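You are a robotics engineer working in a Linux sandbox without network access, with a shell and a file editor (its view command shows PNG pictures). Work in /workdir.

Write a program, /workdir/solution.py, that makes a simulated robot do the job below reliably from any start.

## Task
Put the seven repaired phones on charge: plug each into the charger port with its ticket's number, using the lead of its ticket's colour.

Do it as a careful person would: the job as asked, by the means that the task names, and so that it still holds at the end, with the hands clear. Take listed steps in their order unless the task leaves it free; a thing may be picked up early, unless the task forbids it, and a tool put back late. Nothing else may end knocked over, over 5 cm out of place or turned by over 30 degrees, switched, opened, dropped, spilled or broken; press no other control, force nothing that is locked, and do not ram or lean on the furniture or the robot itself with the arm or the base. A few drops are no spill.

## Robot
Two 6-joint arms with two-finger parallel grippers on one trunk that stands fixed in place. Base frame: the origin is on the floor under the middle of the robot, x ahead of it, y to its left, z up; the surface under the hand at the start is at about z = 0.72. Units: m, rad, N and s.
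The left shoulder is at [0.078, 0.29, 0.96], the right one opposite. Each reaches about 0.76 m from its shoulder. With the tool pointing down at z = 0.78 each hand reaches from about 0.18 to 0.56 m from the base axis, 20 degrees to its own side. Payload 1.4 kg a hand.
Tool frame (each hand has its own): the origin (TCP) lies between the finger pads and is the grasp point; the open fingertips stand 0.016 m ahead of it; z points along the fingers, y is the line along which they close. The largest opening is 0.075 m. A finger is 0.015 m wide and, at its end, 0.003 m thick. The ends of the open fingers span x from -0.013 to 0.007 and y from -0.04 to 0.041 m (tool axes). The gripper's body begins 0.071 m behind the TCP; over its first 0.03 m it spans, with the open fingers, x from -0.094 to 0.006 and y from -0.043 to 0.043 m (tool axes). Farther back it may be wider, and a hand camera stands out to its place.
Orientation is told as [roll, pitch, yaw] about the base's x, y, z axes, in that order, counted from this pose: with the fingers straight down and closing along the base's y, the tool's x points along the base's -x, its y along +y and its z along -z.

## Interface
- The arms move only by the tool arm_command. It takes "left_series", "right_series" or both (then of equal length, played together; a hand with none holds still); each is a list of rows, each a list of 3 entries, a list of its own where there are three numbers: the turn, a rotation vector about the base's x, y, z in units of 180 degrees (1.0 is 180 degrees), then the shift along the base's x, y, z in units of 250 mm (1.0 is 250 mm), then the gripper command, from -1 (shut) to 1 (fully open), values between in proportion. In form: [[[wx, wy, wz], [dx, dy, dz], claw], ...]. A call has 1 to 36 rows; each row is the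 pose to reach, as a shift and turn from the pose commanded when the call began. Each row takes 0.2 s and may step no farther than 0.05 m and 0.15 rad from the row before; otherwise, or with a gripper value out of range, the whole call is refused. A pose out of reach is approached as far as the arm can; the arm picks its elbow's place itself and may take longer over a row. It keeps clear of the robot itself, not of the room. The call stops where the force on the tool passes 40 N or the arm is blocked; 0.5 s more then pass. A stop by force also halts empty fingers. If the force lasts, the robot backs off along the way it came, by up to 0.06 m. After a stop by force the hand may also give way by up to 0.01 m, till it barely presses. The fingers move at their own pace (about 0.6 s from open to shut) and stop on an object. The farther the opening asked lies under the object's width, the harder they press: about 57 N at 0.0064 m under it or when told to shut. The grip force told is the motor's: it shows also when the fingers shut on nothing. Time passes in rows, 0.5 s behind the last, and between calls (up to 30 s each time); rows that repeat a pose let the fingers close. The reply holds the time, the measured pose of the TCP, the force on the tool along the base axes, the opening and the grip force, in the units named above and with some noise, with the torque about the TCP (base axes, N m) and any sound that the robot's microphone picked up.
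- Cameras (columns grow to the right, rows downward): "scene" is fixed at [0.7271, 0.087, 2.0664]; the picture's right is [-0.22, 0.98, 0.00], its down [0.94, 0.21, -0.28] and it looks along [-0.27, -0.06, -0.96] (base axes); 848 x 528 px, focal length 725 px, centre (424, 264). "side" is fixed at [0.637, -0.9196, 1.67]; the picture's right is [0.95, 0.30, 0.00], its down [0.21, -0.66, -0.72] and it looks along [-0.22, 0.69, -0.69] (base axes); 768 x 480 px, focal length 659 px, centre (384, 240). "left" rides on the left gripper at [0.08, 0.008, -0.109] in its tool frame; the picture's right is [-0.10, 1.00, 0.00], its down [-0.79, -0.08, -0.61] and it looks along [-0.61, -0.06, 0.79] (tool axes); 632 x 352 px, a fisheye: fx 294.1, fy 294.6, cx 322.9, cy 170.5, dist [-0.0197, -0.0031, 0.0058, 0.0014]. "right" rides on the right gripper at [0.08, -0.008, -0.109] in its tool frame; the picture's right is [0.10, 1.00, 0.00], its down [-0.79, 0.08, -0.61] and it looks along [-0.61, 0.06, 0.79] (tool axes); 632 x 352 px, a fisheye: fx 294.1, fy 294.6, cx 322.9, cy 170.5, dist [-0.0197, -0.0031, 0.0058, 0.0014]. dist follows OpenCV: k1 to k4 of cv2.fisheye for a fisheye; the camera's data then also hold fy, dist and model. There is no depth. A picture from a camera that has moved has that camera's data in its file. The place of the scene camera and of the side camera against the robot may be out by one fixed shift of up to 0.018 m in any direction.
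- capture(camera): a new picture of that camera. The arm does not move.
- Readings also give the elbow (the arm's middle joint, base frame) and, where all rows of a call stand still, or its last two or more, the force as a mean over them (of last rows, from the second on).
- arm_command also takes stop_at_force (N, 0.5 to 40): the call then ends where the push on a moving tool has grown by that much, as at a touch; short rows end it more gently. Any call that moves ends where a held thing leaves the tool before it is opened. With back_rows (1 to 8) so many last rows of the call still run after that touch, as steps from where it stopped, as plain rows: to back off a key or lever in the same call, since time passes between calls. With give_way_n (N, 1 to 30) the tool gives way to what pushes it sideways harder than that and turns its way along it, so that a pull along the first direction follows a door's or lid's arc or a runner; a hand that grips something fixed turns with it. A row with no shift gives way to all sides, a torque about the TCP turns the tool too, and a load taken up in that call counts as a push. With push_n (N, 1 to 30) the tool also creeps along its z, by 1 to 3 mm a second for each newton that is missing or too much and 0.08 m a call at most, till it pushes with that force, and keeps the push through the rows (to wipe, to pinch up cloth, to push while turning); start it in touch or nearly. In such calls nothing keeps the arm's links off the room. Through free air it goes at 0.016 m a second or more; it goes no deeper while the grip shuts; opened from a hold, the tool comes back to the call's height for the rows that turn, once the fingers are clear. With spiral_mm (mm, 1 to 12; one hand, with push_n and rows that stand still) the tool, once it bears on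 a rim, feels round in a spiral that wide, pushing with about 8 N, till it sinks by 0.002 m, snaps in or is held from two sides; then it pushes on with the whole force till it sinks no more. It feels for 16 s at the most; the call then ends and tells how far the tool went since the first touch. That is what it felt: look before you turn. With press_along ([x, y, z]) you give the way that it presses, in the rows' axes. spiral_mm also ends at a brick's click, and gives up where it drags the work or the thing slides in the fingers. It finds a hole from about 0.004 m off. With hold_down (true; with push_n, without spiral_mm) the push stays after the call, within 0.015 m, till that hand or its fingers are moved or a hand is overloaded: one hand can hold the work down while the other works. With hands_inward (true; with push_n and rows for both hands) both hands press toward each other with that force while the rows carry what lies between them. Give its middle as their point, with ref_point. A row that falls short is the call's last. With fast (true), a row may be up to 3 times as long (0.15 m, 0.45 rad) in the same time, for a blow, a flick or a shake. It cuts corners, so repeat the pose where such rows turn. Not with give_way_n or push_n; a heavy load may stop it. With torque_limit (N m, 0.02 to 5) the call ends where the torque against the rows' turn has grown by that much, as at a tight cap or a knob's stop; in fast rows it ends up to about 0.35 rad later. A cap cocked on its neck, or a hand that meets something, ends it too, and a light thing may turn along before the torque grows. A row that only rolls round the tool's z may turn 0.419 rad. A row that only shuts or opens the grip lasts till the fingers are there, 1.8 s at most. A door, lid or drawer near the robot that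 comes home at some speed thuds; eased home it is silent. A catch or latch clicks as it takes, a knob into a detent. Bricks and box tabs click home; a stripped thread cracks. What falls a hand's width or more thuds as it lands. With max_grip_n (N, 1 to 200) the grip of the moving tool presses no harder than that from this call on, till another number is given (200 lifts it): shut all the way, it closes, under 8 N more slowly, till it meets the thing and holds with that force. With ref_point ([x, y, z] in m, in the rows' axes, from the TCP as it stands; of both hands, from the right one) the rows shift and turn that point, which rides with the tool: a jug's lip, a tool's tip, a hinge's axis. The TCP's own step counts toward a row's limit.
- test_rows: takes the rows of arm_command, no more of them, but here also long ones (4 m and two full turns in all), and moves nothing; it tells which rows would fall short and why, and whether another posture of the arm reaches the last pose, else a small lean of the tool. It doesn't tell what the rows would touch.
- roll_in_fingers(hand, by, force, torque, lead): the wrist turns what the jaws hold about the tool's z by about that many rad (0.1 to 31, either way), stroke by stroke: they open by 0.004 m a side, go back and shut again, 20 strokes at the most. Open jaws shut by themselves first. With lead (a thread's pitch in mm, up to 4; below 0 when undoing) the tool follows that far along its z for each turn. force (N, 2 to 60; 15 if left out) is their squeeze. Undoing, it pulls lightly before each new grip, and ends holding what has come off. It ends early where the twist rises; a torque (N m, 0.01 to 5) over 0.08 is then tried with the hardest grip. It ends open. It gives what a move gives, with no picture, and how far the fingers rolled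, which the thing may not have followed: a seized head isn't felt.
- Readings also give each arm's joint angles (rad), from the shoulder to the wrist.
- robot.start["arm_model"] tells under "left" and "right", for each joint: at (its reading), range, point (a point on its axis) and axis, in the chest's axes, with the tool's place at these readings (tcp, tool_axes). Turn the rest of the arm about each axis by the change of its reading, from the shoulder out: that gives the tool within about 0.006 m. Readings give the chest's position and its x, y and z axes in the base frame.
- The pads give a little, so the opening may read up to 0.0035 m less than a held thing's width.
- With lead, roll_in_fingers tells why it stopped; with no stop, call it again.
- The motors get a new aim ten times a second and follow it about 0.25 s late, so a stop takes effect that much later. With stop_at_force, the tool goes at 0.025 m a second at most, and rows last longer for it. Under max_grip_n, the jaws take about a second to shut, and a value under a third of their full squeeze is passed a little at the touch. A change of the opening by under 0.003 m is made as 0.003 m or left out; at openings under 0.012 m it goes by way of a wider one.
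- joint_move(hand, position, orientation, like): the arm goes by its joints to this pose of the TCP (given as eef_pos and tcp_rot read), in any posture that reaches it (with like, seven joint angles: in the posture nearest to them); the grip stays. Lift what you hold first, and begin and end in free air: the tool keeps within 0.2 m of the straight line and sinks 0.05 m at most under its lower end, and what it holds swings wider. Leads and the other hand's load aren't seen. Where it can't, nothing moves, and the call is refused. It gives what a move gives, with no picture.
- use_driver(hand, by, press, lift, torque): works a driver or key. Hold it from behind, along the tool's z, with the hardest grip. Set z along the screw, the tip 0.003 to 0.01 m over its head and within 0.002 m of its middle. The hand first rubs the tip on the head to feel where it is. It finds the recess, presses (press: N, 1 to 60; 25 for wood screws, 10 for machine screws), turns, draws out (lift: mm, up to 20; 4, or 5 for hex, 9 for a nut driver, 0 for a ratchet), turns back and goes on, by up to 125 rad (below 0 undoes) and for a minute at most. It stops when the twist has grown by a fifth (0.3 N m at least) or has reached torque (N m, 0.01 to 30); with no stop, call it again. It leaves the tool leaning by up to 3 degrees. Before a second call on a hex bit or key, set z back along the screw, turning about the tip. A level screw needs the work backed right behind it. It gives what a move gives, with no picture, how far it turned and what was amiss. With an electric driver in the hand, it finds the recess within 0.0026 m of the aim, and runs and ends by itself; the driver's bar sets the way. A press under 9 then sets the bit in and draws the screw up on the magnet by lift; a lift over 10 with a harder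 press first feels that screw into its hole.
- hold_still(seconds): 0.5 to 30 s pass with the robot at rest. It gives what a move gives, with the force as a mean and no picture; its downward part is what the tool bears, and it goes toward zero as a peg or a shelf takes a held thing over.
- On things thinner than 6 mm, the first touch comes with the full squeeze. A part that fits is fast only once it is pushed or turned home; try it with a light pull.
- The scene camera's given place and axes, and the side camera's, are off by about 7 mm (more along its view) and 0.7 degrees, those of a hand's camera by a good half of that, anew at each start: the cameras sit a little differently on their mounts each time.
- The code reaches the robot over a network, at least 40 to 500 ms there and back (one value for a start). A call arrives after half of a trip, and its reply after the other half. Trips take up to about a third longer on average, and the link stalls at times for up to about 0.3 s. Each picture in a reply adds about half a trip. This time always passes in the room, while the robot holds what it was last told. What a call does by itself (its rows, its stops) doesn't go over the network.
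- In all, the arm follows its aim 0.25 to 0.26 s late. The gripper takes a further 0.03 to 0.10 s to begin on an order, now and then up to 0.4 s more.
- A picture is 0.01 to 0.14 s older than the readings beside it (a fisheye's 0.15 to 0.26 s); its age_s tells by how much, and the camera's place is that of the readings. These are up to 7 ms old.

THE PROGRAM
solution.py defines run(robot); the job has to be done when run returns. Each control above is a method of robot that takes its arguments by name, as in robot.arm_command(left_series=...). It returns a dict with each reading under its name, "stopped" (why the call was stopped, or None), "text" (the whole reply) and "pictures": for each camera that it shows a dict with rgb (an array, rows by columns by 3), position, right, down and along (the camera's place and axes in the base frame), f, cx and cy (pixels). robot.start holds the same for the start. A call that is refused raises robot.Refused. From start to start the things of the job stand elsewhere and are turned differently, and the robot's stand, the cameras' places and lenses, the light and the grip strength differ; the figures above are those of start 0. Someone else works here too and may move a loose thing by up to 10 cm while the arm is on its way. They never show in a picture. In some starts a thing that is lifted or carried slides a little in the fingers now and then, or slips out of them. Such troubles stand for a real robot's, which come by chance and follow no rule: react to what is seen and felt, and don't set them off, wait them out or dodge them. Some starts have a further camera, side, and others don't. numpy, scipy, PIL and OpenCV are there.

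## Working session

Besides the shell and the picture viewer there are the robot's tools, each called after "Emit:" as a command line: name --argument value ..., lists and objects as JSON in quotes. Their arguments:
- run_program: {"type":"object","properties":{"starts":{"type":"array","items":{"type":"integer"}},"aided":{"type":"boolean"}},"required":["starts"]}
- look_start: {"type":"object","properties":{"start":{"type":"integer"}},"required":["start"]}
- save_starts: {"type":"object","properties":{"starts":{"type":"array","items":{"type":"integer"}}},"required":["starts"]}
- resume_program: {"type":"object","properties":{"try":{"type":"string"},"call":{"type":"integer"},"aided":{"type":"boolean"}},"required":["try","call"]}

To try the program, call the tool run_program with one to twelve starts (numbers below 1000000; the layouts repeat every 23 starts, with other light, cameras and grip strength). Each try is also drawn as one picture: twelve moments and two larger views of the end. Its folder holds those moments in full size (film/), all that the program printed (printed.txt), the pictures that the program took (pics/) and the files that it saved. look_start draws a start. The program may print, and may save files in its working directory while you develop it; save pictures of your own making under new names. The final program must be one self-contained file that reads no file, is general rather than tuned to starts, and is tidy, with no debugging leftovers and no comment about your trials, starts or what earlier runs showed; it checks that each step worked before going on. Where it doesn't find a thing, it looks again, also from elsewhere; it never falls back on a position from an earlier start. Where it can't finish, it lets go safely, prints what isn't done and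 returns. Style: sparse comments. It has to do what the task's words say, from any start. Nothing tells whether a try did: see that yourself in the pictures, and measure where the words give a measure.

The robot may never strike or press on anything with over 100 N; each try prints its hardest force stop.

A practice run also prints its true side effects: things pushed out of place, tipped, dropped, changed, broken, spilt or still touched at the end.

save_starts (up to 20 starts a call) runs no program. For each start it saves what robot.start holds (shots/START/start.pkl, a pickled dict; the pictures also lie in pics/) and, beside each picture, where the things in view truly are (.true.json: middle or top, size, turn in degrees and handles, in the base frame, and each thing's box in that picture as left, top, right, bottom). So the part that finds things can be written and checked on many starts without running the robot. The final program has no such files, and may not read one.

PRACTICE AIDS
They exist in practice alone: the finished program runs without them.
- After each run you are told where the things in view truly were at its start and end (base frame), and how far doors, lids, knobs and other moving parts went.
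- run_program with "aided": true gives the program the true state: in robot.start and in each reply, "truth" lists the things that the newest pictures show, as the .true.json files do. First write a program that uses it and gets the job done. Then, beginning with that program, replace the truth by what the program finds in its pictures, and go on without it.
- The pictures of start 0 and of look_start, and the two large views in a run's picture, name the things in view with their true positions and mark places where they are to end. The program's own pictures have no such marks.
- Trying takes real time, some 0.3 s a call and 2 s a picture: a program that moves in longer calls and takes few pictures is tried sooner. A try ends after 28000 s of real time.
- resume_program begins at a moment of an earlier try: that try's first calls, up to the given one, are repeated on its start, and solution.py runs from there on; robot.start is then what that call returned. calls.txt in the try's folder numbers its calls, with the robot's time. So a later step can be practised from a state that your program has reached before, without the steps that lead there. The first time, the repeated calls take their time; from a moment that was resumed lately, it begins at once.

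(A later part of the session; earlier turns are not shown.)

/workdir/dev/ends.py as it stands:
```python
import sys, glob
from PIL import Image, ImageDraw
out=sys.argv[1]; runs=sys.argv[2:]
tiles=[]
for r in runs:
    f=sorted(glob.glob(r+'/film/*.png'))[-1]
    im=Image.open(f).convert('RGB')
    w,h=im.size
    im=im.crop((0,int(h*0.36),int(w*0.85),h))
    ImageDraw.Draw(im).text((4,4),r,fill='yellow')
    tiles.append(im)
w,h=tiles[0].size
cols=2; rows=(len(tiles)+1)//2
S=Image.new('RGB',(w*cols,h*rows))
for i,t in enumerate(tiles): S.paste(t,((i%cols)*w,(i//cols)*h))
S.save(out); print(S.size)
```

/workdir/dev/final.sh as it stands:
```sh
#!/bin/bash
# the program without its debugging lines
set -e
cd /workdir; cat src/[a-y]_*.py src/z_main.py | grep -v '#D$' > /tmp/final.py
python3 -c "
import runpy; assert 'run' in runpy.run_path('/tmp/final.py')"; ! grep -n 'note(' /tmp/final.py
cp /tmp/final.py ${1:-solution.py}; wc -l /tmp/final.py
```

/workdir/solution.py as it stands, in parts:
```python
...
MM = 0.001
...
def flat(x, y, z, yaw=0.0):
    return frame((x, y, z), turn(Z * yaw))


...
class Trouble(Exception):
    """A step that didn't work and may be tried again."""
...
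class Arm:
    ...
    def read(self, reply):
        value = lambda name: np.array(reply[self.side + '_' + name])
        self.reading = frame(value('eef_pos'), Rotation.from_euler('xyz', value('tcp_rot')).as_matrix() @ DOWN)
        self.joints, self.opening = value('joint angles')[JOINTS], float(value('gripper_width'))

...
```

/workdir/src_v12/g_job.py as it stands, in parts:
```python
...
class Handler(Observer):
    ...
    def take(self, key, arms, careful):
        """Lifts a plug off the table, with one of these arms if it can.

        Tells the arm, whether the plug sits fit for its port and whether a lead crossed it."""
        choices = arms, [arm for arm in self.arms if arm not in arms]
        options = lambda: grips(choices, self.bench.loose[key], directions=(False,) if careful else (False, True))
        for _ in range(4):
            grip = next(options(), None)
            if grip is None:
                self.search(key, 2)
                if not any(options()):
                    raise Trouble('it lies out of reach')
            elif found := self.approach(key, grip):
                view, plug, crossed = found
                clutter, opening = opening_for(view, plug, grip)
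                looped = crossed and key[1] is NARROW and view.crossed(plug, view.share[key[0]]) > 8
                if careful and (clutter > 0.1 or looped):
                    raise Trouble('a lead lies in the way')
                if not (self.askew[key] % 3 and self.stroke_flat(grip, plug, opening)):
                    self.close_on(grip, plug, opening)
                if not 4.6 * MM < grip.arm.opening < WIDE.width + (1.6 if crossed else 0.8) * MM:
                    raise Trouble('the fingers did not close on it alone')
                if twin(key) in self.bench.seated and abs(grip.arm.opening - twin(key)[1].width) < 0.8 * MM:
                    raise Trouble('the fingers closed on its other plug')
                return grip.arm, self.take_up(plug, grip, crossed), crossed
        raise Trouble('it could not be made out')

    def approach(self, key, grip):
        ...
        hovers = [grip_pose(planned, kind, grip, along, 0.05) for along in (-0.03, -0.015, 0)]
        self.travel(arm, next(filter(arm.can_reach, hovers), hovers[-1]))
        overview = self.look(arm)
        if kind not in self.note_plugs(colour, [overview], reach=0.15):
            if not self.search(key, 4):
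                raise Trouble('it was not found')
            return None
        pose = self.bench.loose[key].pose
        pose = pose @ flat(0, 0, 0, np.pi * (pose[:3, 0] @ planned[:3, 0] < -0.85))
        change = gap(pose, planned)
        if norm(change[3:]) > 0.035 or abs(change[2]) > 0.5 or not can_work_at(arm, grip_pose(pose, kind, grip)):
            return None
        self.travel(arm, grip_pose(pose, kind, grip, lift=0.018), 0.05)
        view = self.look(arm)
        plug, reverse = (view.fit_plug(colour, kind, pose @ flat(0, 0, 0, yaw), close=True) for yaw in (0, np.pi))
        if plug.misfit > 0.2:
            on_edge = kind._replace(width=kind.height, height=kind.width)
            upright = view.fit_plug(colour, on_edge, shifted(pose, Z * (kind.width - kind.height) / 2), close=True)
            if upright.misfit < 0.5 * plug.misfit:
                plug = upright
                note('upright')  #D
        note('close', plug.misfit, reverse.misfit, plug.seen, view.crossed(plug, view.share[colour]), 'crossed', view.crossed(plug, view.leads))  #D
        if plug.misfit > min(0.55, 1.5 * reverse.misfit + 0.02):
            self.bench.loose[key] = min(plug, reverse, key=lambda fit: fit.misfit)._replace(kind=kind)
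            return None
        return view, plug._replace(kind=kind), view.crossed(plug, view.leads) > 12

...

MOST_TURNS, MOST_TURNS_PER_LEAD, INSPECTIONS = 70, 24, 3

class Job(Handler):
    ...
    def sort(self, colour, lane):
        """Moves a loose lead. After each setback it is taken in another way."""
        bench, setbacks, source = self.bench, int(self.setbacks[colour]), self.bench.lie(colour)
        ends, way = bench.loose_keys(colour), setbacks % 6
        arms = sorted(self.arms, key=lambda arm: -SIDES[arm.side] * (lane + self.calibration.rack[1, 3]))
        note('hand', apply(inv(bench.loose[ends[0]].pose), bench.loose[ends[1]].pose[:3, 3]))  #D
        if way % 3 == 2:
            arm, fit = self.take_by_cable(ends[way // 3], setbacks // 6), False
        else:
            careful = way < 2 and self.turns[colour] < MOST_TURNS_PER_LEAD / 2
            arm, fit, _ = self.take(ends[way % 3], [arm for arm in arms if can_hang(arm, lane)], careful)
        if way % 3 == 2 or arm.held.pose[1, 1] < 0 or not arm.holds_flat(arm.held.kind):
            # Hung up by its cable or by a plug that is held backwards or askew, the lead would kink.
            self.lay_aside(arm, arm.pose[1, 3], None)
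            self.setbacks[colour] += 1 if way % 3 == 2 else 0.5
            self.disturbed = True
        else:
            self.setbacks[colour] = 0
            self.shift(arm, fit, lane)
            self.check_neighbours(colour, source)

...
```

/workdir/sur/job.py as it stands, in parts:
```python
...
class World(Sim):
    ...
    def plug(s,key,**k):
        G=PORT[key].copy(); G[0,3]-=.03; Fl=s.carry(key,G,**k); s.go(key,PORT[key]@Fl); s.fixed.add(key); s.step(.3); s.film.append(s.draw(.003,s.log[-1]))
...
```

View /workdir/v/a.png

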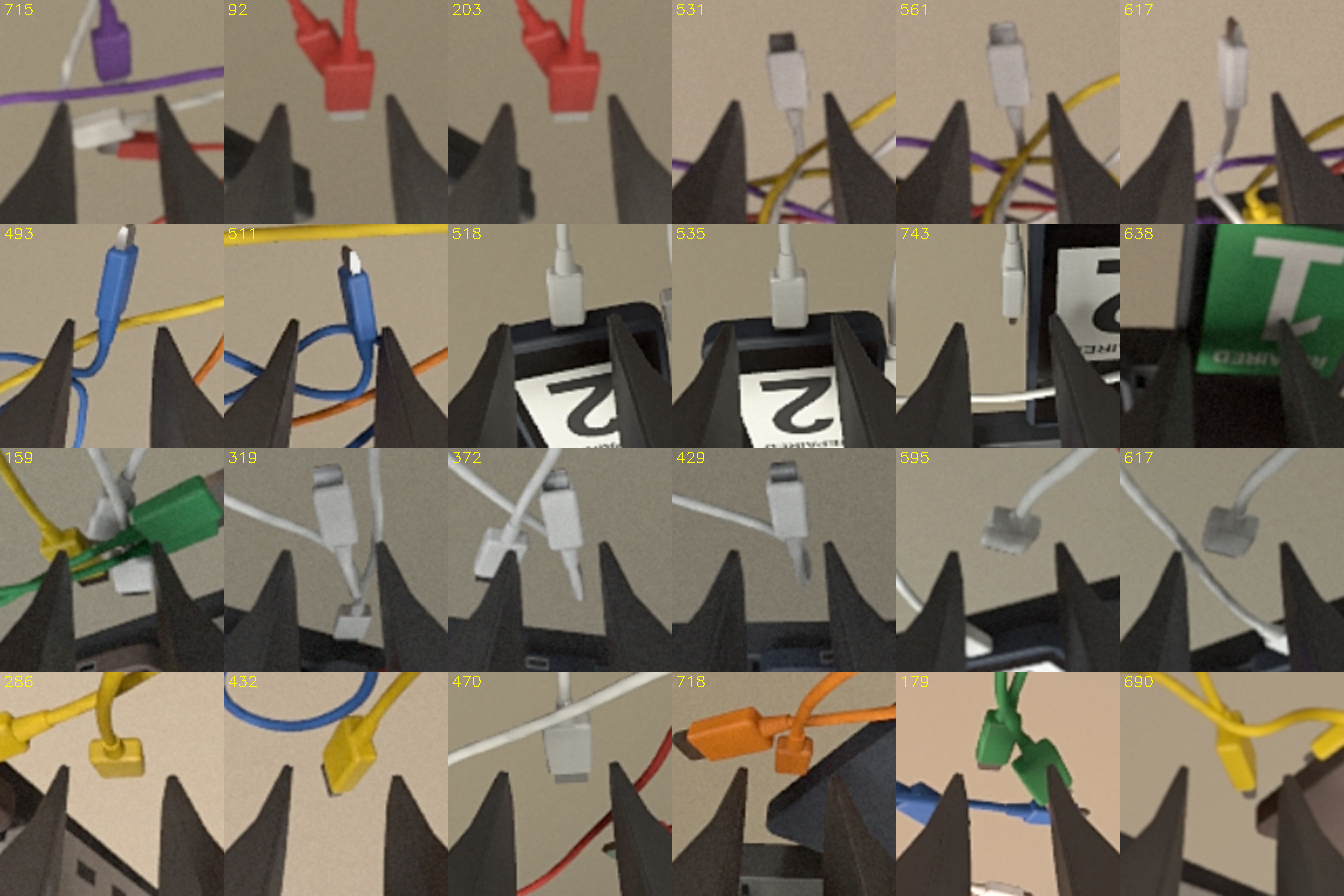

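```bash
cd /workdir && cp solution.py dev/final_041.py && python3 - <<'E'
exec(open('/workdir/dev/ed.py').read())
f='g_job.py'
import inspect
print(open('/workdir/dev/ed.py').read())
E
python3 - <<'E'
p='/workdir/src/g_job.py'; s=open(p).read()
def sub(a,b):
    global s
    assert s.count(a)==1,(s.count(a),a); s=s.replace(a,b)
sub("""        pose = pose @ flat(0, 0, 0, np.pi * (pose[:3, 0] @ planned[:3, 0] < -0.85))
""","""        disputed = pose[:3, 0] @ planned[:3, 0] < -0.85
        pose = pose @ flat(0, 0, 0, np.pi * disputed)
""")
sub("""        if plug.misfit > min(0.55, 1.5 * reverse.misfit + 0.02):
""","""        if plug.misfit > min(0.55, reverse.misfit * (1.15 if disputed or reverse.misfit < 0.1 else 1.5)):
""")
sub("""(1.6 if crossed else 0.8) * MM:
                    raise Trouble('the fingers did not close on it alone')
""","""(1.6 if crossed else 0.8) * MM:
                    self.askew[key] += 1
                    raise Trouble('the fingers did not close on it alone')
""")
sub("MOST_TURNS, MOST_TURNS_PER_LEAD, INSPECTIONS = 70, 24, 3","MOST_TURNS, MOST_TURNS_PER_LEAD, CAREFUL_TURNS, INSPECTIONS = 80, 32, 12, 3")
sub("self.turns[colour] < MOST_TURNS_PER_LEAD / 2","self.turns[colour] < CAREFUL_TURNS")
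open(p,'w').write(s)
E
dev/final.sh && python3 dev/lint.py; diff dev/final_041.py solution.py; python3 - <<'E'
# the new rule on all logged close looks
import glob
n=0;ch=[]
for f in glob.glob('/workdir/runs/0[234]*/notes.txt'):
    for l in open(f):
        w=l.split()
        if len(w)>3 and w[1]=='close':
            a,b=float(w[2]),float(w[3]); n+=1
            old=a>min(.55,1.5*b+.02); new=a>min(.55,b*(1.15 if b<.1 else 1.5))
            if old!=new: ch.append((f.split('/')[-2],w[0],a,b))
print(n,ch)
E
```

```text
def sub(f,a,b):
    f='/workdir/src/'+f; s=open(f).read(); assert s.count(a)==1,(f,a,s.count(a)); open(f,'w').write(s.replace(a,b))
def between(f,a,b,new):
    f='/workdir/src/'+f; s=open(f).read(); assert s.count(a)==1,(f,a,s.count(a)); i=s.index(a); j=s.index(b,i+1) if b else len(s); open(f,'w').write(s[:i]+new+s[j:])

1959 /tmp/final.py
unused: ['run']
unused defs: []
1483a1484
>                     self.askew[key] += 1
1504c1505,1506
<         pose = pose @ flat(0, 0, 0, np.pi * (pose[:3, 0] @ planned[:3, 0] < -0.85))
---
>         disputed = pose[:3, 0] @ planned[:3, 0] < -0.85
>         pose = pose @ flat(0, 0, 0, np.pi * disputed)
1516c1518
<         if plug.misfit > min(0.55, 1.5 * reverse.misfit + 0.02):
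---
>         if plug.misfit > min(0.55, reverse.misfit * (1.15 if disputed or reverse.misfit < 0.1 else 1.5)):
1811c1813
< MOST_TURNS, MOST_TURNS_PER_LEAD, INSPECTIONS = 70, 24, 3
---
> MOST_TURNS, MOST_TURNS_PER_LEAD, CAREFUL_TURNS, INSPECTIONS = 80, 32, 12, 3
1845c1847
<             careful = way < 2 and self.turns[colour] < MOST_TURNS_PER_LEAD / 2
---
>             careful = way < 2 and self.turns[colour] < CAREFUL_TURNS
2418 [('040_start2001', '251', 0.06534, 0.03102), ('040_start2001', '319', 0.09332, 0.07753), ('040_start2001', '429', 0.07581, 0.0597), ('022_start6', '715', 0.1948, 0.1211), ('025_start33', '471', 0.06335, 0.03597), ('025_start33', '531', 0.03524, 0.01528), ('025_start33', '561', 0.0431, 0.02788)]
```

Emit:
run_program --starts '[3001,2001,3012,3013,3014,3015,3016,3017,3018,3019,3020,3021]'

```text
start 3001: the program ran to its end; ended at 1292 s after 558 calls; force stops 0; side effects: none; picture: runs/043_start3001/film.png
truly, at the start (base frame, m): green lead middle [0.333, 0.106, 0.724]; wide green plug middle [0.459, 0.097, 0.724], turned -107.0 degrees; narrow green plug middle [0.451, 0.048, 0.723], turned -105.0 degrees; red lead middle [0.307, 0.245, 0.722]; wide red plug middle [0.406, 0.328, 0.724], turned -60.0 degrees; narrow red plug middle [0.43, 0.286, 0.723], turned -60.0 degrees; white lead middle [0.368, -0.052, 0.723]; wide white plug middle [0.495, -0.097, 0.724], turned -120.0 degrees; narrow white plug middle [0.461, -0.133, 0.724], turned -118.0 degrees; purple lead middle [0.33, -0.365, 0.722]; wide purple plug middle [0.459, -0.369, 0.724], turned -102.0 degrees; narrow purple plug middle [0.449, -0.416, 0.723], turned -102.0 degrees; yellow lead middle [0.349, -0.199, 0.722]; wide yellow plug middle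 [0.477, -0.209, 0.724], turned -105.0 degrees; narrow yellow plug middle [0.465, -0.256, 0.723], turned -106.0 degrees; blue lead middle [0.292, 0.124, 0.723]
truly, at the end (base frame, m): green lead middle [0.441, 0.18, 0.747]; wide green plug middle [0.529, 0.021, 0.753], turned -90.0 degrees; narrow green plug middle [0.529, 0.34, 0.746], turned -90.0 degrees; red lead middle [0.446, 0.111, 0.748]; wide red plug middle [0.528, -0.035, 0.753], turned -90.0 degrees; narrow red plug middle [0.529, 0.258, 0.746], turned -90.0 degrees; white lead middle [0.43, 0.087, 0.734]; wide white plug middle [0.528, -0.007, 0.753], turned -90.0 degrees; narrow white plug middle [0.529, 0.176, 0.746], turned -90.0 degrees; purple lead middle [0.429, 0.0, 0.735]; wide purple plug middle [0.528, -0.091, 0.753], turned -91.0 degrees; narrow purple plug middle [0.529, 0.094, 0.746], turned -90.0 degrees; yellow lead middle [0.406, -0.145, 0.732]; wide yellow plug middle [0.528, -0.063, 0.753], turned -90.0 degrees; narrow yellow plug middle [0.529, -0.22, 0.746], turned -90.0 degrees; blue lead middle [0.408, -0.227, 0.736]

start 2001: the program ran to its end; ended at 1850 s after 651 calls; force stops 0; side effects: none; picture: runs/043_start2001/film.png
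truly, at the start (base frame, m): green lead middle [0.288, 0.076, 0.723]; wide green plug middle [0.422, 0.114, 0.724], turned -84.0 degrees; narrow green plug middle [0.404, 0.071, 0.723], turned -79.0 degrees; red lead middle [0.22, 0.374, 0.722]; wide red plug middle [0.358, 0.35, 0.724], turned -112.0 degrees; narrow red plug middle [0.318, 0.309, 0.724], turned -98.0 degrees; white lead middle [0.3, -0.048, 0.723]; wide white plug middle [0.419, -0.081, 0.724], turned -115.0 degrees; narrow white plug middle [0.407, -0.126, 0.723], turned -119.0 degrees; purple lead middle [0.265, -0.359, 0.722]; wide purple plug middle [0.383, -0.308, 0.724], turned -77.0 degrees; narrow purple plug middle [0.394, -0.355, 0.723], turned -77.0 degrees; yellow lead middle [0.309, -0.175, 0.722]; wide yellow plug middle [0.438, -0.183, 0.724], turned -104.0 degrees; narrow yellow plug middle [0.426, -0.229, 0.723], turned -104.0 degrees; blue lead middle [0.286, 0.268, 0.723]
truly, at the end (base frame, m): green lead middle [0.41, 0.181, 0.743]; wide green plug middle [0.479, 0.021, 0.753], turned 90.0 degrees; narrow green plug middle [0.479, 0.34, 0.746], turned 90.0 degrees; red lead middle [0.397, 0.11, 0.749]; wide red plug middle [0.478, -0.035, 0.753], turned -90.0 degrees; narrow red plug middle [0.479, 0.258, 0.746], turned -90.0 degrees; white lead middle [0.379, 0.085, 0.734]; wide white plug middle [0.478, -0.007, 0.753], turned -90.0 degrees; narrow white plug middle [0.479, 0.176, 0.746], turned -90.0 degrees; purple lead middle [0.379, -0.001, 0.735]; wide purple plug middle [0.478, -0.091, 0.753], turned -90.0 degrees; narrow purple plug middle [0.479, 0.094, 0.746], turned -90.0 degrees; yellow lead middle [0.356, -0.146, 0.732]; wide yellow plug middle [0.478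, -0.063, 0.753], turned -90.0 degrees; narrow yellow plug middle [0.479, -0.22, 0.746], turned -90.0 degrees; blue lead middle [0.355, -0.228, 0.733]

start 3012: the program ran to its end; ended at 1018 s after 415 calls; force stops 0; side effects: none; picture: runs/043_start3012/film.png
truly, at the start (base frame, m): green lead middle [0.23, 0.069, 0.724]; wide green plug middle [0.357, 0.095, 0.724], turned -89.0 degrees; narrow green plug middle [0.356, 0.046, 0.724], turned -88.0 degrees; red lead middle [0.187, 0.244, 0.723]; wide red plug middle [0.275, 0.343, 0.725], turned -51.0 degrees; narrow red plug middle [0.306, 0.293, 0.724], turned -60.0 degrees; white lead middle [0.269, -0.103, 0.722]; wide white plug middle [0.398, -0.107, 0.724], turned -102.0 degrees; narrow white plug middle [0.388, -0.154, 0.723], turned -102.0 degrees; purple lead middle [0.224, -0.445, 0.722]; wide purple plug middle [0.313, -0.352, 0.724], turned -54.0 degrees; narrow purple plug middle [0.341, -0.391, 0.723], turned -54.0 degrees; yellow lead middle [0.215, -0.246, 0.722]; wide yellow plug middle [0.34, -0.215, 0.724], turned -87.0 degrees; narrow yellow plug middle [0.343, -0.263, 0.723], turned -87.0 degrees; blue lead middle [0.26, 0.251, 0.723]
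truly, at the end (base frame, m): green lead middle [0.342, 0.181, 0.746]; wide green plug middle [0.429, 0.021, 0.753], turned -90.0 degrees; narrow green plug middle [0.429, 0.34, 0.746], turned -90.0 degrees; red lead middle [0.346, 0.111, 0.747]; wide red plug middle [0.429, -0.035, 0.753], turned -90.0 degrees; narrow red plug middle [0.429, 0.258, 0.746], turned -90.0 degrees; white lead middle [0.329, 0.086, 0.734]; wide white plug middle [0.429, -0.007, 0.753], turned -90.0 degrees; narrow white plug middle [0.429, 0.176, 0.746], turned -90.0 degrees; purple lead middle [0.329, -0.001, 0.735]; wide purple plug middle [0.429, -0.091, 0.753], turned -90.0 degrees; narrow purple plug middle [0.429, 0.094, 0.746], turned -90.0 degrees; yellow lead middle [0.306, -0.146, 0.732]; wide yellow plug middle [0.428, -0.063, 0.753], turned -90.0 degrees; narrow yellow plug middle [0.429, -0.22, 0.746], turned -90.0 degrees; blue lead middle [0.306, -0.231, 0.733]

start 3013: the program ran to its end; ended at 1654 s after 666 calls; force stops 0; side effects: none; picture: runs/043_start3013/film.png
truly, at the start (base frame, m): green lead middle [0.288, 0.076, 0.723]; wide green plug middle [0.422, 0.114, 0.724], turned -84.0 degrees; narrow green plug middle [0.404, 0.071, 0.723], turned -79.0 degrees; red lead middle [0.22, 0.374, 0.722]; wide red plug middle [0.358, 0.35, 0.724], turned -112.0 degrees; narrow red plug middle [0.318, 0.309, 0.724], turned -98.0 degrees; white lead middle [0.3, -0.048, 0.723]; wide white plug middle [0.419, -0.081, 0.724], turned -115.0 degrees; narrow white plug middle [0.407, -0.126, 0.723], turned -119.0 degrees; purple lead middle [0.265, -0.359, 0.722]; wide purple plug middle [0.383, -0.308, 0.724], turned -77.0 degrees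; narrow purple plug middle [0.394, -0.355, 0.723], turned -77.0 degrees; yellow lead middle [0.309, -0.175, 0.722]; wide yellow plug middle [0.438, -0.183, 0.724], turned -104.0 degrees; narrow yellow plug middle [0.426, -0.229, 0.723], turned -104.0 degrees; blue lead middle [0.286, 0.268, 0.723]
truly, at the end (base frame, m): green lead middle [0.418, 0.18, 0.743]; wide green plug middle [0.479, 0.021, 0.753], turned -90.0 degrees; narrow green plug middle [0.479, 0.34, 0.746], turned -90.0 degrees; red lead middle [0.395, 0.109, 0.749]; wide red plug middle [0.479, -0.035, 0.753], turned -90.0 degrees; narrow red plug middle [0.479, 0.258, 0.746], turned -90.0 degrees; white lead middle [0.38, 0.085, 0.732]; wide white plug middle [0.478, -0.007, 0.753], turned -90.0 degrees; narrow white plug middle [0.479, 0.176, 0.746], turned -90.0 degrees; purple lead middle [0.379, 0.0, 0.735]; wide purple plug middle [0.478, -0.091, 0.753], turned -90.0 degrees; narrow purple plug middle [0.479, 0.094, 0.746], turned -90.0 degrees; yellow lead middle [0.356, -0.146, 0.732]; wide yellow plug middle [0.478, -0.063, 0.753], turned -90.0 degrees; narrow yellow plug middle [0.479, -0.22, 0.746], turned -90.0 degrees; blue lead middle [0.355, -0.224, 0.733]

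start 3014: the program ran to its end; ended at 1061 s after 436 calls; force stops 0; side effects: none; picture: runs/043_start3014/film.png
truly, at the start (base frame, m): green lead middle [0.2, 0.175, 0.722]; wide green plug middle [0.321, 0.22, 0.724], turned -80.0 degrees; narrow green plug middle [0.327, 0.178, 0.724], turned -74.0 degrees; red lead middle [0.153, 0.412, 0.721]; wide red plug middle [0.277, 0.448, 0.724], turned -84.0 degrees; narrow red plug middle [0.281, 0.4, 0.723], turned -84.0 degrees; white lead middle [0.224, -0.042, 0.722]; wide white plug middle [0.351, -0.021, 0.724], turned -91.0 degrees; narrow white plug middle [0.35, -0.069, 0.723], turned -91.0 degrees; purple lead middle [0.186, -0.318, 0.722]; wide purple plug middle [0.284, -0.235, 0.724], turned -61.0 degrees; narrow purple plug middle [0.308, -0.277, 0.723], turned -61.0 degrees; yellow lead middle [0.242, -0.166, 0.722]; wide yellow plug middle [0.371, -0.168, 0.724], turned -102.0 degrees; narrow yellow plug middle [0.361, -0.215, 0.723], turned -102.0 degrees; blue lead middle [0.256, 0.3, 0.722]
truly, at the end (base frame, m): green lead middle [0.343, 0.28, 0.746]; wide green plug middle [0.429, 0.121, 0.753], turned -90.0 degrees; narrow green plug middle [0.429, 0.44, 0.746], turned -90.0 degrees; red lead middle [0.346, 0.21, 0.748]; wide red plug middle [0.429, 0.065, 0.753], turned -90.0 degrees; narrow red plug middle [0.429, 0.358, 0.746], turned -90.0 degrees; white lead middle [0.329, 0.185, 0.734]; wide white plug middle [0.428, 0.093, 0.753], turned -90.0 degrees; narrow white plug middle [0.429, 0.276, 0.746], turned -90.0 degrees; purple lead middle [0.329, 0.101, 0.735]; wide purple plug middle [0.428, 0.009, 0.753], turned -90.0 degrees; narrow purple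 plug middle [0.429, 0.195, 0.746], turned -90.0 degrees; yellow lead middle [0.305, -0.046, 0.732]; wide yellow plug middle [0.428, 0.037, 0.753], turned -90.0 degrees; narrow yellow plug middle [0.429, -0.12, 0.746], turned -90.0 degrees; blue lead middle [0.306, -0.13, 0.733]

start 3015: the program ran to its end; ended at 1553 s after 637 calls; force stops 0; side effects: none; picture: runs/043_start3015/film.png
truly, at the start (base frame, m): green lead middle [0.339, 0.097, 0.723]; wide green plug middle [0.447, 0.168, 0.724], turned -68.0 degrees; narrow green plug middle [0.465, 0.123, 0.723], turned -67.0 degrees; red lead middle [0.317, 0.309, 0.722]; wide red plug middle [0.421, 0.385, 0.724], turned -65.0 degrees; narrow red plug middle [0.442, 0.342, 0.723], turned -66.0 degrees; white lead middle [0.352, -0.051, 0.723]; wide white plug middle [0.472, -0.067, 0.724], turned -110.0 degrees; narrow white plug middle [0.472, -0.116, 0.723], turned -111.0 degrees; purple lead middle [0.373, -0.338, 0.722]; wide purple plug middle [0.49, -0.284, 0.724], turned -76.0 degrees; narrow purple plug middle [0.502, -0.331, 0.723], turned -76.0 degrees; yellow lead middle [0.368, -0.213, 0.722]; wide yellow plug middle [0.488, -0.166, 0.724], turned -79.0 degrees; narrow yellow plug middle [0.497, -0.214, 0.723], turned -80.0 degrees; blue lead middle [0.323, 0.277, 0.723]
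truly, at the end (base frame, m): green lead middle [0.445, 0.229, 0.746]; wide green plug middle [0.529, 0.071, 0.753], turned -90.0 degrees; narrow green plug middle [0.529, 0.39, 0.746], turned -90.0 degrees; red lead middle [0.446, 0.16, 0.748]; wide red plug middle [0.529, 0.015, 0.753], turned -90.0 degrees; narrow red plug middle [0.529, 0.308, 0.746], turned -90.0 degrees; white lead middle [0.429, 0.138, 0.735]; wide white plug middle [0.528, 0.043, 0.753], turned -90.0 degrees; narrow white plug middle [0.529, 0.226, 0.746], turned -90.0 degrees; purple lead middle [0.429, 0.05, 0.735]; wide purple plug middle [0.528, -0.041, 0.753], turned -90.0 degrees; narrow purple plug middle [0.529, 0.144, 0.746], turned -90.0 degrees; yellow lead middle [0.406, -0.096, 0.732]; wide yellow plug middle [0.528, -0.013, 0.753], turned -90.0 degrees; narrow yellow plug middle [0.529, -0.17, 0.746], turned -90.0 degrees; blue lead middle [0.405, -0.179, 0.733]

start 3016: the program ran to its end; ended at 1443 s after 600 calls; force stops 0; side effects: none; picture: runs/043_start3016/film.png
truly, at the start (base frame, m): green lead middle [0.246, 0.122, 0.724]; wide green plug middle [0.379, 0.13, 0.724], turned -88.0 degrees; narrow green plug middle [0.365, 0.086, 0.723], turned -98.0 degrees; red lead middle [0.196, 0.37, 0.722]; wide red plug middle [0.323, 0.343, 0.724], turned -113.0 degrees; narrow red plug middle [0.304, 0.299, 0.723], turned -113.0 degrees; white lead middle [0.211, -0.098, 0.723]; wide white plug middle [0.343, -0.079, 0.724], turned -90.0 degrees; narrow white plug middle [0.332, -0.125, 0.723], turned -96.0 degrees; purple lead middle [0.263, -0.416, 0.722]; wide purple plug middle [0.385, -0.373, 0.724], turned -81.0 degrees; narrow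 purple plug middle [0.392, -0.421, 0.723], turned -81.0 degrees; yellow lead middle [0.21, -0.186, 0.723]; wide yellow plug middle [0.337, -0.19, 0.724], turned -100.0 degrees; narrow yellow plug middle [0.329, -0.237, 0.723], turned -100.0 degrees; blue lead middle [0.256, 0.146, 0.723]
truly, at the end (base frame, m): green lead middle [0.342, 0.18, 0.746]; wide green plug middle [0.429, 0.021, 0.753], turned -90.0 degrees; narrow green plug middle [0.428, 0.339, 0.746], turned -90.0 degrees; red lead middle [0.346, 0.111, 0.748]; wide red plug middle [0.428, -0.035, 0.753], turned -90.0 degrees; narrow red plug middle [0.429, 0.258, 0.746], turned -90.0 degrees; white lead middle [0.329, 0.086, 0.733]; wide white plug middle [0.428, -0.007, 0.753], turned -91.0 degrees; narrow white plug middle [0.429, 0.176, 0.746], turned -90.0 degrees; purple lead middle [0.329, -0.001, 0.735]; wide purple plug middle [0.428, -0.091, 0.753], turned -90.0 degrees; narrow purple plug middle [0.429, 0.094, 0.746], turned -90.0 degrees; yellow lead middle [0.306, -0.145, 0.732]; wide yellow plug middle [0.428, -0.063, 0.753], turned -90.0 degrees; narrow yellow plug middle [0.429, -0.22, 0.746], turned -90.0 degrees; blue lead middle [0.306, -0.23, 0.733]

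start 3017: the program ran to its end; ended at 1025 s after 418 calls; force stops 0; side effects: none; picture: runs/043_start3017/film.png
truly, at the start (base frame, m): green lead middle [0.277, 0.012, 0.722]; wide green plug middle [0.395, 0.063, 0.724], turned -78.0 degrees; narrow green plug middle [0.406, 0.016, 0.723], turned -78.0 degrees; red lead middle [0.326, 0.251, 0.722]; wide red plug middle [0.424, 0.335, 0.724], turned -60.0 degrees; narrow red plug middle [0.448, 0.293, 0.723], turned -60.0 degrees; white lead middle [0.269, -0.229, 0.723]; wide white plug middle [0.395, -0.17, 0.724], turned -76.0 degrees; narrow white plug middle [0.388, -0.228, 0.724], turned -71.0 degrees; purple lead middle [0.291, -0.456, 0.722]; wide purple plug middle [0.415, -0.421, 0.724], turned -85.0 degrees; narrow purple plug middle [0.42, -0.468, 0.723], turned -85.0 degrees; yellow lead middle [0.315, -0.306, 0.723]; wide yellow plug middle [0.436, -0.266, 0.724], turned -80.0 degrees; narrow yellow plug middle [0.445, -0.314, 0.723], turned -83.0 degrees; blue lead middle [0.287, 0.127, 0.722]
truly, at the end (base frame, m): green lead middle [0.393, 0.13, 0.746]; wide green plug middle [0.479, -0.029, 0.753], turned -90.0 degrees; narrow green plug middle [0.479, 0.29, 0.746], turned -90.0 degrees; red lead middle [0.396, 0.06, 0.747]; wide red plug middle [0.479, -0.085, 0.753], turned -90.0 degrees; narrow red plug middle [0.479, 0.208, 0.746], turned -90.0 degrees; white lead middle [0.379, 0.035, 0.734]; wide white plug middle [0.478, -0.057, 0.753], turned -91.0 degrees; narrow white plug middle [0.479, 0.126, 0.746], turned -90.0 degrees; purple lead middle [0.379, -0.05, 0.735]; wide purple plug middle [0.478, -0.141, 0.753], turned -90.0 degrees;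 narrow purple plug middle [0.479, 0.044, 0.746], turned -90.0 degrees; yellow lead middle [0.356, -0.197, 0.732]; wide yellow plug middle [0.478, -0.113, 0.753], turned -90.0 degrees; narrow yellow plug middle [0.479, -0.27, 0.746], turned -90.0 degrees; blue lead middle [0.356, -0.28, 0.733]

start 3018: the program ran to its end; ended at 1045 s after 415 calls; force stops 0; side effects: none; picture: runs/043_start3018/film.png
truly, at the start (base frame, m): green lead middle [0.233, 0.157, 0.722]; wide green plug middle [0.354, 0.2, 0.724], turned -81.0 degrees; narrow green plug middle [0.362, 0.153, 0.723], turned -81.0 degrees; red lead middle [0.233, 0.454, 0.722]; wide red plug middle [0.361, 0.446, 0.724], turned -104.0 degrees; narrow red plug middle [0.35, 0.4, 0.723], turned -104.0 degrees; white lead middle [0.278, -0.059, 0.722]; wide white plug middle [0.387, 0.011, 0.724], turned -68.0 degrees; narrow white plug middle [0.405, -0.033, 0.723], turned -68.0 degrees; purple lead middle [0.294, -0.245, 0.723]; wide purple plug middle [0.416, -0.207, 0.724], turned -84.0 degrees; narrow purple plug middle [0.424, -0.255, 0.723], turned -84.0 degrees; yellow lead middle [0.274, -0.161, 0.723]; wide yellow plug middle [0.394, -0.098, 0.724], turned -72.0 degrees; narrow yellow plug middle [0.397, -0.149, 0.723], turned -73.0 degrees; blue lead middle [0.31, 0.309, 0.722]
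truly, at the end (base frame, m): green lead middle [0.393, 0.28, 0.746]; wide green plug middle [0.479, 0.121, 0.753], turned -90.0 degrees; narrow green plug middle [0.479, 0.44, 0.746], turned -90.0 degrees; red lead middle [0.396, 0.21, 0.748]; wide red plug middle [0.479, 0.065, 0.753], turned -90.0 degrees; narrow red plug middle [0.479, 0.358, 0.746], turned -90.0 degrees; white lead middle [0.378, 0.186, 0.735]; wide white plug middle [0.478, 0.093, 0.753], turned -90.0 degrees; narrow white plug middle [0.479, 0.276, 0.746], turned -90.0 degrees; purple lead middle [0.357, 0.102, 0.734]; wide purple plug middle [0.478, 0.009, 0.753], turned 90.0 degrees; narrow purple plug middle [0.479, 0.194, 0.746], turned 90.0 degrees; yellow lead middle [0.355, -0.047, 0.733]; wide yellow plug middle [0.478, 0.037, 0.753], turned -90.0 degrees; narrow yellow plug middle [0.479, -0.12, 0.746], turned -90.0 degrees; blue lead middle [0.355, -0.13, 0.733]

start 3019: the program ran to its end; ended at 1625 s after 607 calls; force stops 0; side effects: none; picture: runs/043_start3019/film.png
truly, at the start (base frame, m): green lead middle [0.331, -0.053, 0.722]; wide green plug middle [0.438, 0.018, 0.724], turned -65.0 degrees; narrow green plug middle [0.454, -0.019, 0.723], turned -73.0 degrees; red lead middle [0.351, 0.241, 0.723]; wide red plug middle [0.475, 0.271, 0.724], turned -89.0 degrees; narrow red plug middle [0.481, 0.222, 0.724], turned -90.0 degrees; white lead middle [0.3, -0.245, 0.723]; wide white plug middle [0.427, -0.206, 0.724], turned -81.0 degrees; narrow white plug middle [0.424, -0.25, 0.723], turned -84.0 degrees; purple lead middle [0.336, -0.487, 0.722]; wide purple plug middle [0.45, -0.425, 0.724], turned -72.0 degrees; narrow purple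 plug middle [0.464, -0.471, 0.723], turned -72.0 degrees; yellow lead middle [0.359, -0.317, 0.723]; wide yellow plug middle [0.488, -0.322, 0.724], turned -104.0 degrees; narrow yellow plug middle [0.478, -0.369, 0.723], turned -104.0 degrees; blue lead middle [0.38, 0.216, 0.724]
truly, at the end (base frame, m): green lead middle [0.44, 0.083, 0.745]; wide green plug middle [0.528, -0.079, 0.754], turned -90.0 degrees; narrow green plug middle [0.529, 0.24, 0.746], turned -90.0 degrees; red lead middle [0.44, 0.011, 0.749]; wide red plug middle [0.528, -0.135, 0.753], turned -90.0 degrees; narrow red plug middle [0.529, 0.158, 0.746], turned -90.0 degrees; white lead middle [0.43, -0.015, 0.731]; wide white plug middle [0.528, -0.107, 0.753], turned -90.0 degrees; narrow white plug middle [0.529, 0.076, 0.746], turned -90.0 degrees; purple lead middle [0.431, -0.101, 0.733]; wide purple plug middle [0.528, -0.191, 0.753], turned -91.0 degrees; narrow purple plug middle [0.529, -0.006, 0.745], turned -90.0 degrees; yellow lead middle [0.423, -0.239, 0.733]; wide yellow plug middle [0.528, -0.163, 0.753], turned 90.0 degrees; narrow yellow plug middle [0.529, -0.32, 0.746], turned 90.0 degrees; blue lead middle [0.406, -0.332, 0.732]

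start 3020: the program ran to its end; ended at 2640 s after 1196 calls; force stops 0; side effects: none; picture: runs/043_start3020/film.png
truly, at the start (base frame, m): green lead middle [0.36, 0.05, 0.722]; wide green plug middle [0.482, 0.093, 0.724], turned -82.0 degrees; narrow green plug middle [0.49, 0.045, 0.723], turned -82.0 degrees; red lead middle [0.358, 0.295, 0.722]; wide red plug middle [0.485, 0.277, 0.724], turned -109.0 degrees; narrow red plug middle [0.47, 0.232, 0.723], turned -109.0 degrees; white lead middle [0.376, -0.251, 0.724]; wide white plug middle [0.473, -0.166, 0.724], turned -57.0 degrees; narrow white plug middle [0.498, -0.207, 0.723], turned -58.0 degrees; purple lead middle [0.369, -0.386, 0.724]; wide purple plug middle [0.485, -0.434, 0.724], turned -123.0 degrees; narrow purple plug middle [0.464, -0.478, 0.723], turned -121.0 degrees; yellow lead middle [0.344, -0.365, 0.724]; wide yellow plug middle [0.458, -0.309, 0.724], turned -78.0 degrees; narrow yellow plug middle [0.475, -0.354, 0.724], turned -77.0 degrees; blue lead middle [0.294, 0.13, 0.722]
truly, at the end (base frame, m): green lead middle [0.447, 0.129, 0.747]; wide green plug middle [0.528, -0.028, 0.753], turned -91.0 degrees; narrow green plug middle [0.529, 0.29, 0.746], turned -90.0 degrees; red lead middle [0.433, 0.065, 0.747]; wide red plug middle [0.528, -0.084, 0.753], turned -91.0 degrees; narrow red plug middle [0.529, 0.208, 0.746], turned -90.0 degrees; white lead middle [0.429, 0.036, 0.733]; wide white plug middle [0.528, -0.056, 0.753], turned -91.0 degrees; narrow white plug middle [0.529, 0.126, 0.746], turned -90.0 degrees; purple lead middle [0.461, -0.075, 0.739]; wide purple plug middle [0.527, -0.14, 0.753], turned 89.0 degrees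; narrow purple plug middle [0.528, 0.044, 0.746], turned 91.0 degrees; yellow lead middle [0.406, -0.202, 0.73]; wide yellow plug middle [0.528, -0.112, 0.753], turned -90.0 degrees; narrow yellow plug middle [0.529, -0.269, 0.746], turned -91.0 degrees; blue lead middle [0.407, -0.274, 0.735]
Not done: the wide plug of the blue lead is not in its port.
Not done: the narrow plug of the blue lead is not in its port.

start 3021: the program ran to its end; ended at 991 s after 403 calls; force stops 0; side effects: none; picture: runs/043_start3021/film.png
truly, at the start (base frame, m): green lead middle [0.288, 0.057, 0.723]; wide green plug middle [0.383, 0.138, 0.724], turned -69.0 degrees; narrow green plug middle [0.414, 0.097, 0.724], turned -60.0 degrees; red lead middle [0.279, 0.42, 0.722]; wide red plug middle [0.406, 0.397, 0.724], turned -111.0 degrees; narrow red plug middle [0.389, 0.352, 0.723], turned -111.0 degrees; white lead middle [0.344, -0.088, 0.722]; wide white plug middle [0.469, -0.059, 0.724], turned -88.0 degrees; narrow white plug middle [0.471, -0.107, 0.723], turned -88.0 degrees; purple lead middle [0.336, -0.37, 0.722]; wide purple plug middle [0.446, -0.302, 0.724], turned -69.0 degrees; narrow purple plug middle [0.463, -0.347, 0.723], turned -69.0 degrees; yellow lead middle [0.348, -0.236, 0.722]; wide yellow plug middle [0.449, -0.156, 0.724], turned -62.0 degrees; narrow yellow plug middle [0.471, -0.198, 0.723], turned -62.0 degrees; blue lead middle [0.331, 0.278, 0.722]
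truly, at the end (base frame, m): green lead middle [0.443, 0.23, 0.746]; wide green plug middle [0.529, 0.071, 0.753], turned -90.0 degrees; narrow green plug middle [0.529, 0.39, 0.746], turned -90.0 degrees; red lead middle [0.446, 0.16, 0.747]; wide red plug middle [0.529, 0.015, 0.753], turned -90.0 degrees; narrow red plug middle [0.529, 0.308, 0.746], turned -90.0 degrees; white lead middle [0.429, 0.135, 0.734]; wide white plug middle [0.528, 0.043, 0.753], turned -90.0 degrees; narrow white plug middle [0.529, 0.226, 0.746], turned -90.0 degrees; purple lead middle [0.429, 0.05, 0.735]; wide purple plug middle [0.528, -0.041, 0.753], turned -90.0 degrees; narrow purple plug middle [0.529, 0.144, 0.746], turned -90.0 degrees; yellow lead middle [0.406, -0.096, 0.732]; wide yellow plug middle [0.528, -0.013, 0.753], turned -90.0 degrees; narrow yellow plug middle [0.529, -0.17, 0.746], turned -90.0 degrees; blue lead middle [0.406, -0.18, 0.733]
```

```bash
cd /workdir && cp solution.py dev/final_043.py && python3 dev/ends.py v/e1.png runs/043_start{3001,2001,3012,3013,3014,3015}; python3 dev/ends.py v/e2.png runs/043_start30{16,17,18,19,21,20}; for s in runs/043_start*; do echo $s: $(cat $s/printed.txt | head -3); done;  ls runs/043_start3020/pics/*.png | sed 's/.*\///;s/.png//;s/_left/l/;s/_right/r/' | sort -n | tr '\n' ' '
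```

```text
(1088, 768)
(1088, 768)
runs/043_start2001:
runs/043_start3001:
runs/043_start3012:
runs/043_start3013:
runs/043_start3014:
runs/043_start3015:
runs/043_start3016:
runs/043_start3017:
runs/043_start3018:
runs/043_start3019:
runs/043_start3020: Not done: the wide plug of the blue lead is not in its port. Not done: the narrow plug of the blue lead is not in its port.
runs/043_start3021:
000_scene 000_side 000l 000r 002l 004r 008l 011l 013l 016l 020r 022r 025r 027r 030r 032r 036l 039l 043l 051l 053l 066l 068l 072l 079l 081l 092l 095r 098r 101r 109r 111r 118r 120r 123r 125r 128r 135r 138r 144r 148l 150l 152l 154l 158r 160r 162r 165r 167r 169r 172r 174r 177r 184r 186r 193r 195r 197r 200r 207r 209r 216r 219l 221l 223l 226l 229r 231r 233r 235r 237r 240r 242r 244r 247r 253r 258r 263r 267r 269r 280l 282l 285l 291l 293l 304r 306r 308r 311r 318r 322r 324r 345r 347r 350r 356r 358r 367r 369r 371r 374r 380r 382r 391r 393r 396r 400r 409r 411r 414r 417r 419r 426r 428r 432r 435r 437r 443r 445r 449r 452r 462r 464r 465r 466r 468r 470r 475r 477r 484r 486r 489r 492r 501r 503r 505r 508r 512r 521r 523r 525r 527r 529r 534r 536r 542r 545r 548r 551r 553r 559r 561r 565r 568r 570r 576r 578r 585r 587r 593r 596r 598r 604r 606r 608r 616r 619r 621r 628r 630r 637r 640r 650l 652l 655l 660l 662l 669r 671r 674r 677r 687l 689l 692l 696l 706r 708r 710r 712r 714r 716r 719l 721l 724r 726r 728r 730r 732r 734r 741r 743r 745r 747r 752r 754r 760r 762r 764r 767l 769l 772r 774r 777r 780r 782r 789r 791r 798r 801r 803r 811r 813r 821r 825r 827r 836r 838r 840r 842r 844r 846r 848r 850r 852r 854r 856r 858r 861r 864r 866r 874r 876r 882r 884r 886r 889r 891r 893r 895r 897r 899r 901r 903r 905r 907r 909r 911r 913r 915r 921r 923r 929r 932r 934r 936r 938r 940r 942r 945l 947l 950r 952r 954r 956r 958r 960r 966r 968r 974r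 976r 978r 985r 990r 994r 997r 999r 1006l 1008l 1010l 1012l 1015r 1017r 1019r 1021r 1023r 1025r 1028r 1030r 1040r 1042r 1044r 1049r 1051r 1053r 1055r 1062l 1064l 1066l 1068l 1070l 1073r 1075r 1077r 1079r 1081r 1083r 1085r 1087r 1089r 1092r 1094r 1102r 1104r 1107r 1109r 1118l 1120l 1122l 1124l 1126l 1129r 1131r 1133r 1135r 1137r 1139r 1141r 1143r 1145r 1147r 1149r 1157r 1161r 1163r 1171r 1173r 1175r 1177r 1179r 1182l 1184l 1187r 1189r 1191r 1193r 1195r 1197r 1199r 1205r 1207r 1210l 1212l 1215r 1217r 1219r 1221r 1223r 1226r 1228r 1232r 1234r 1243r 1255r 1257r 1259r 1262l 1264l 
```

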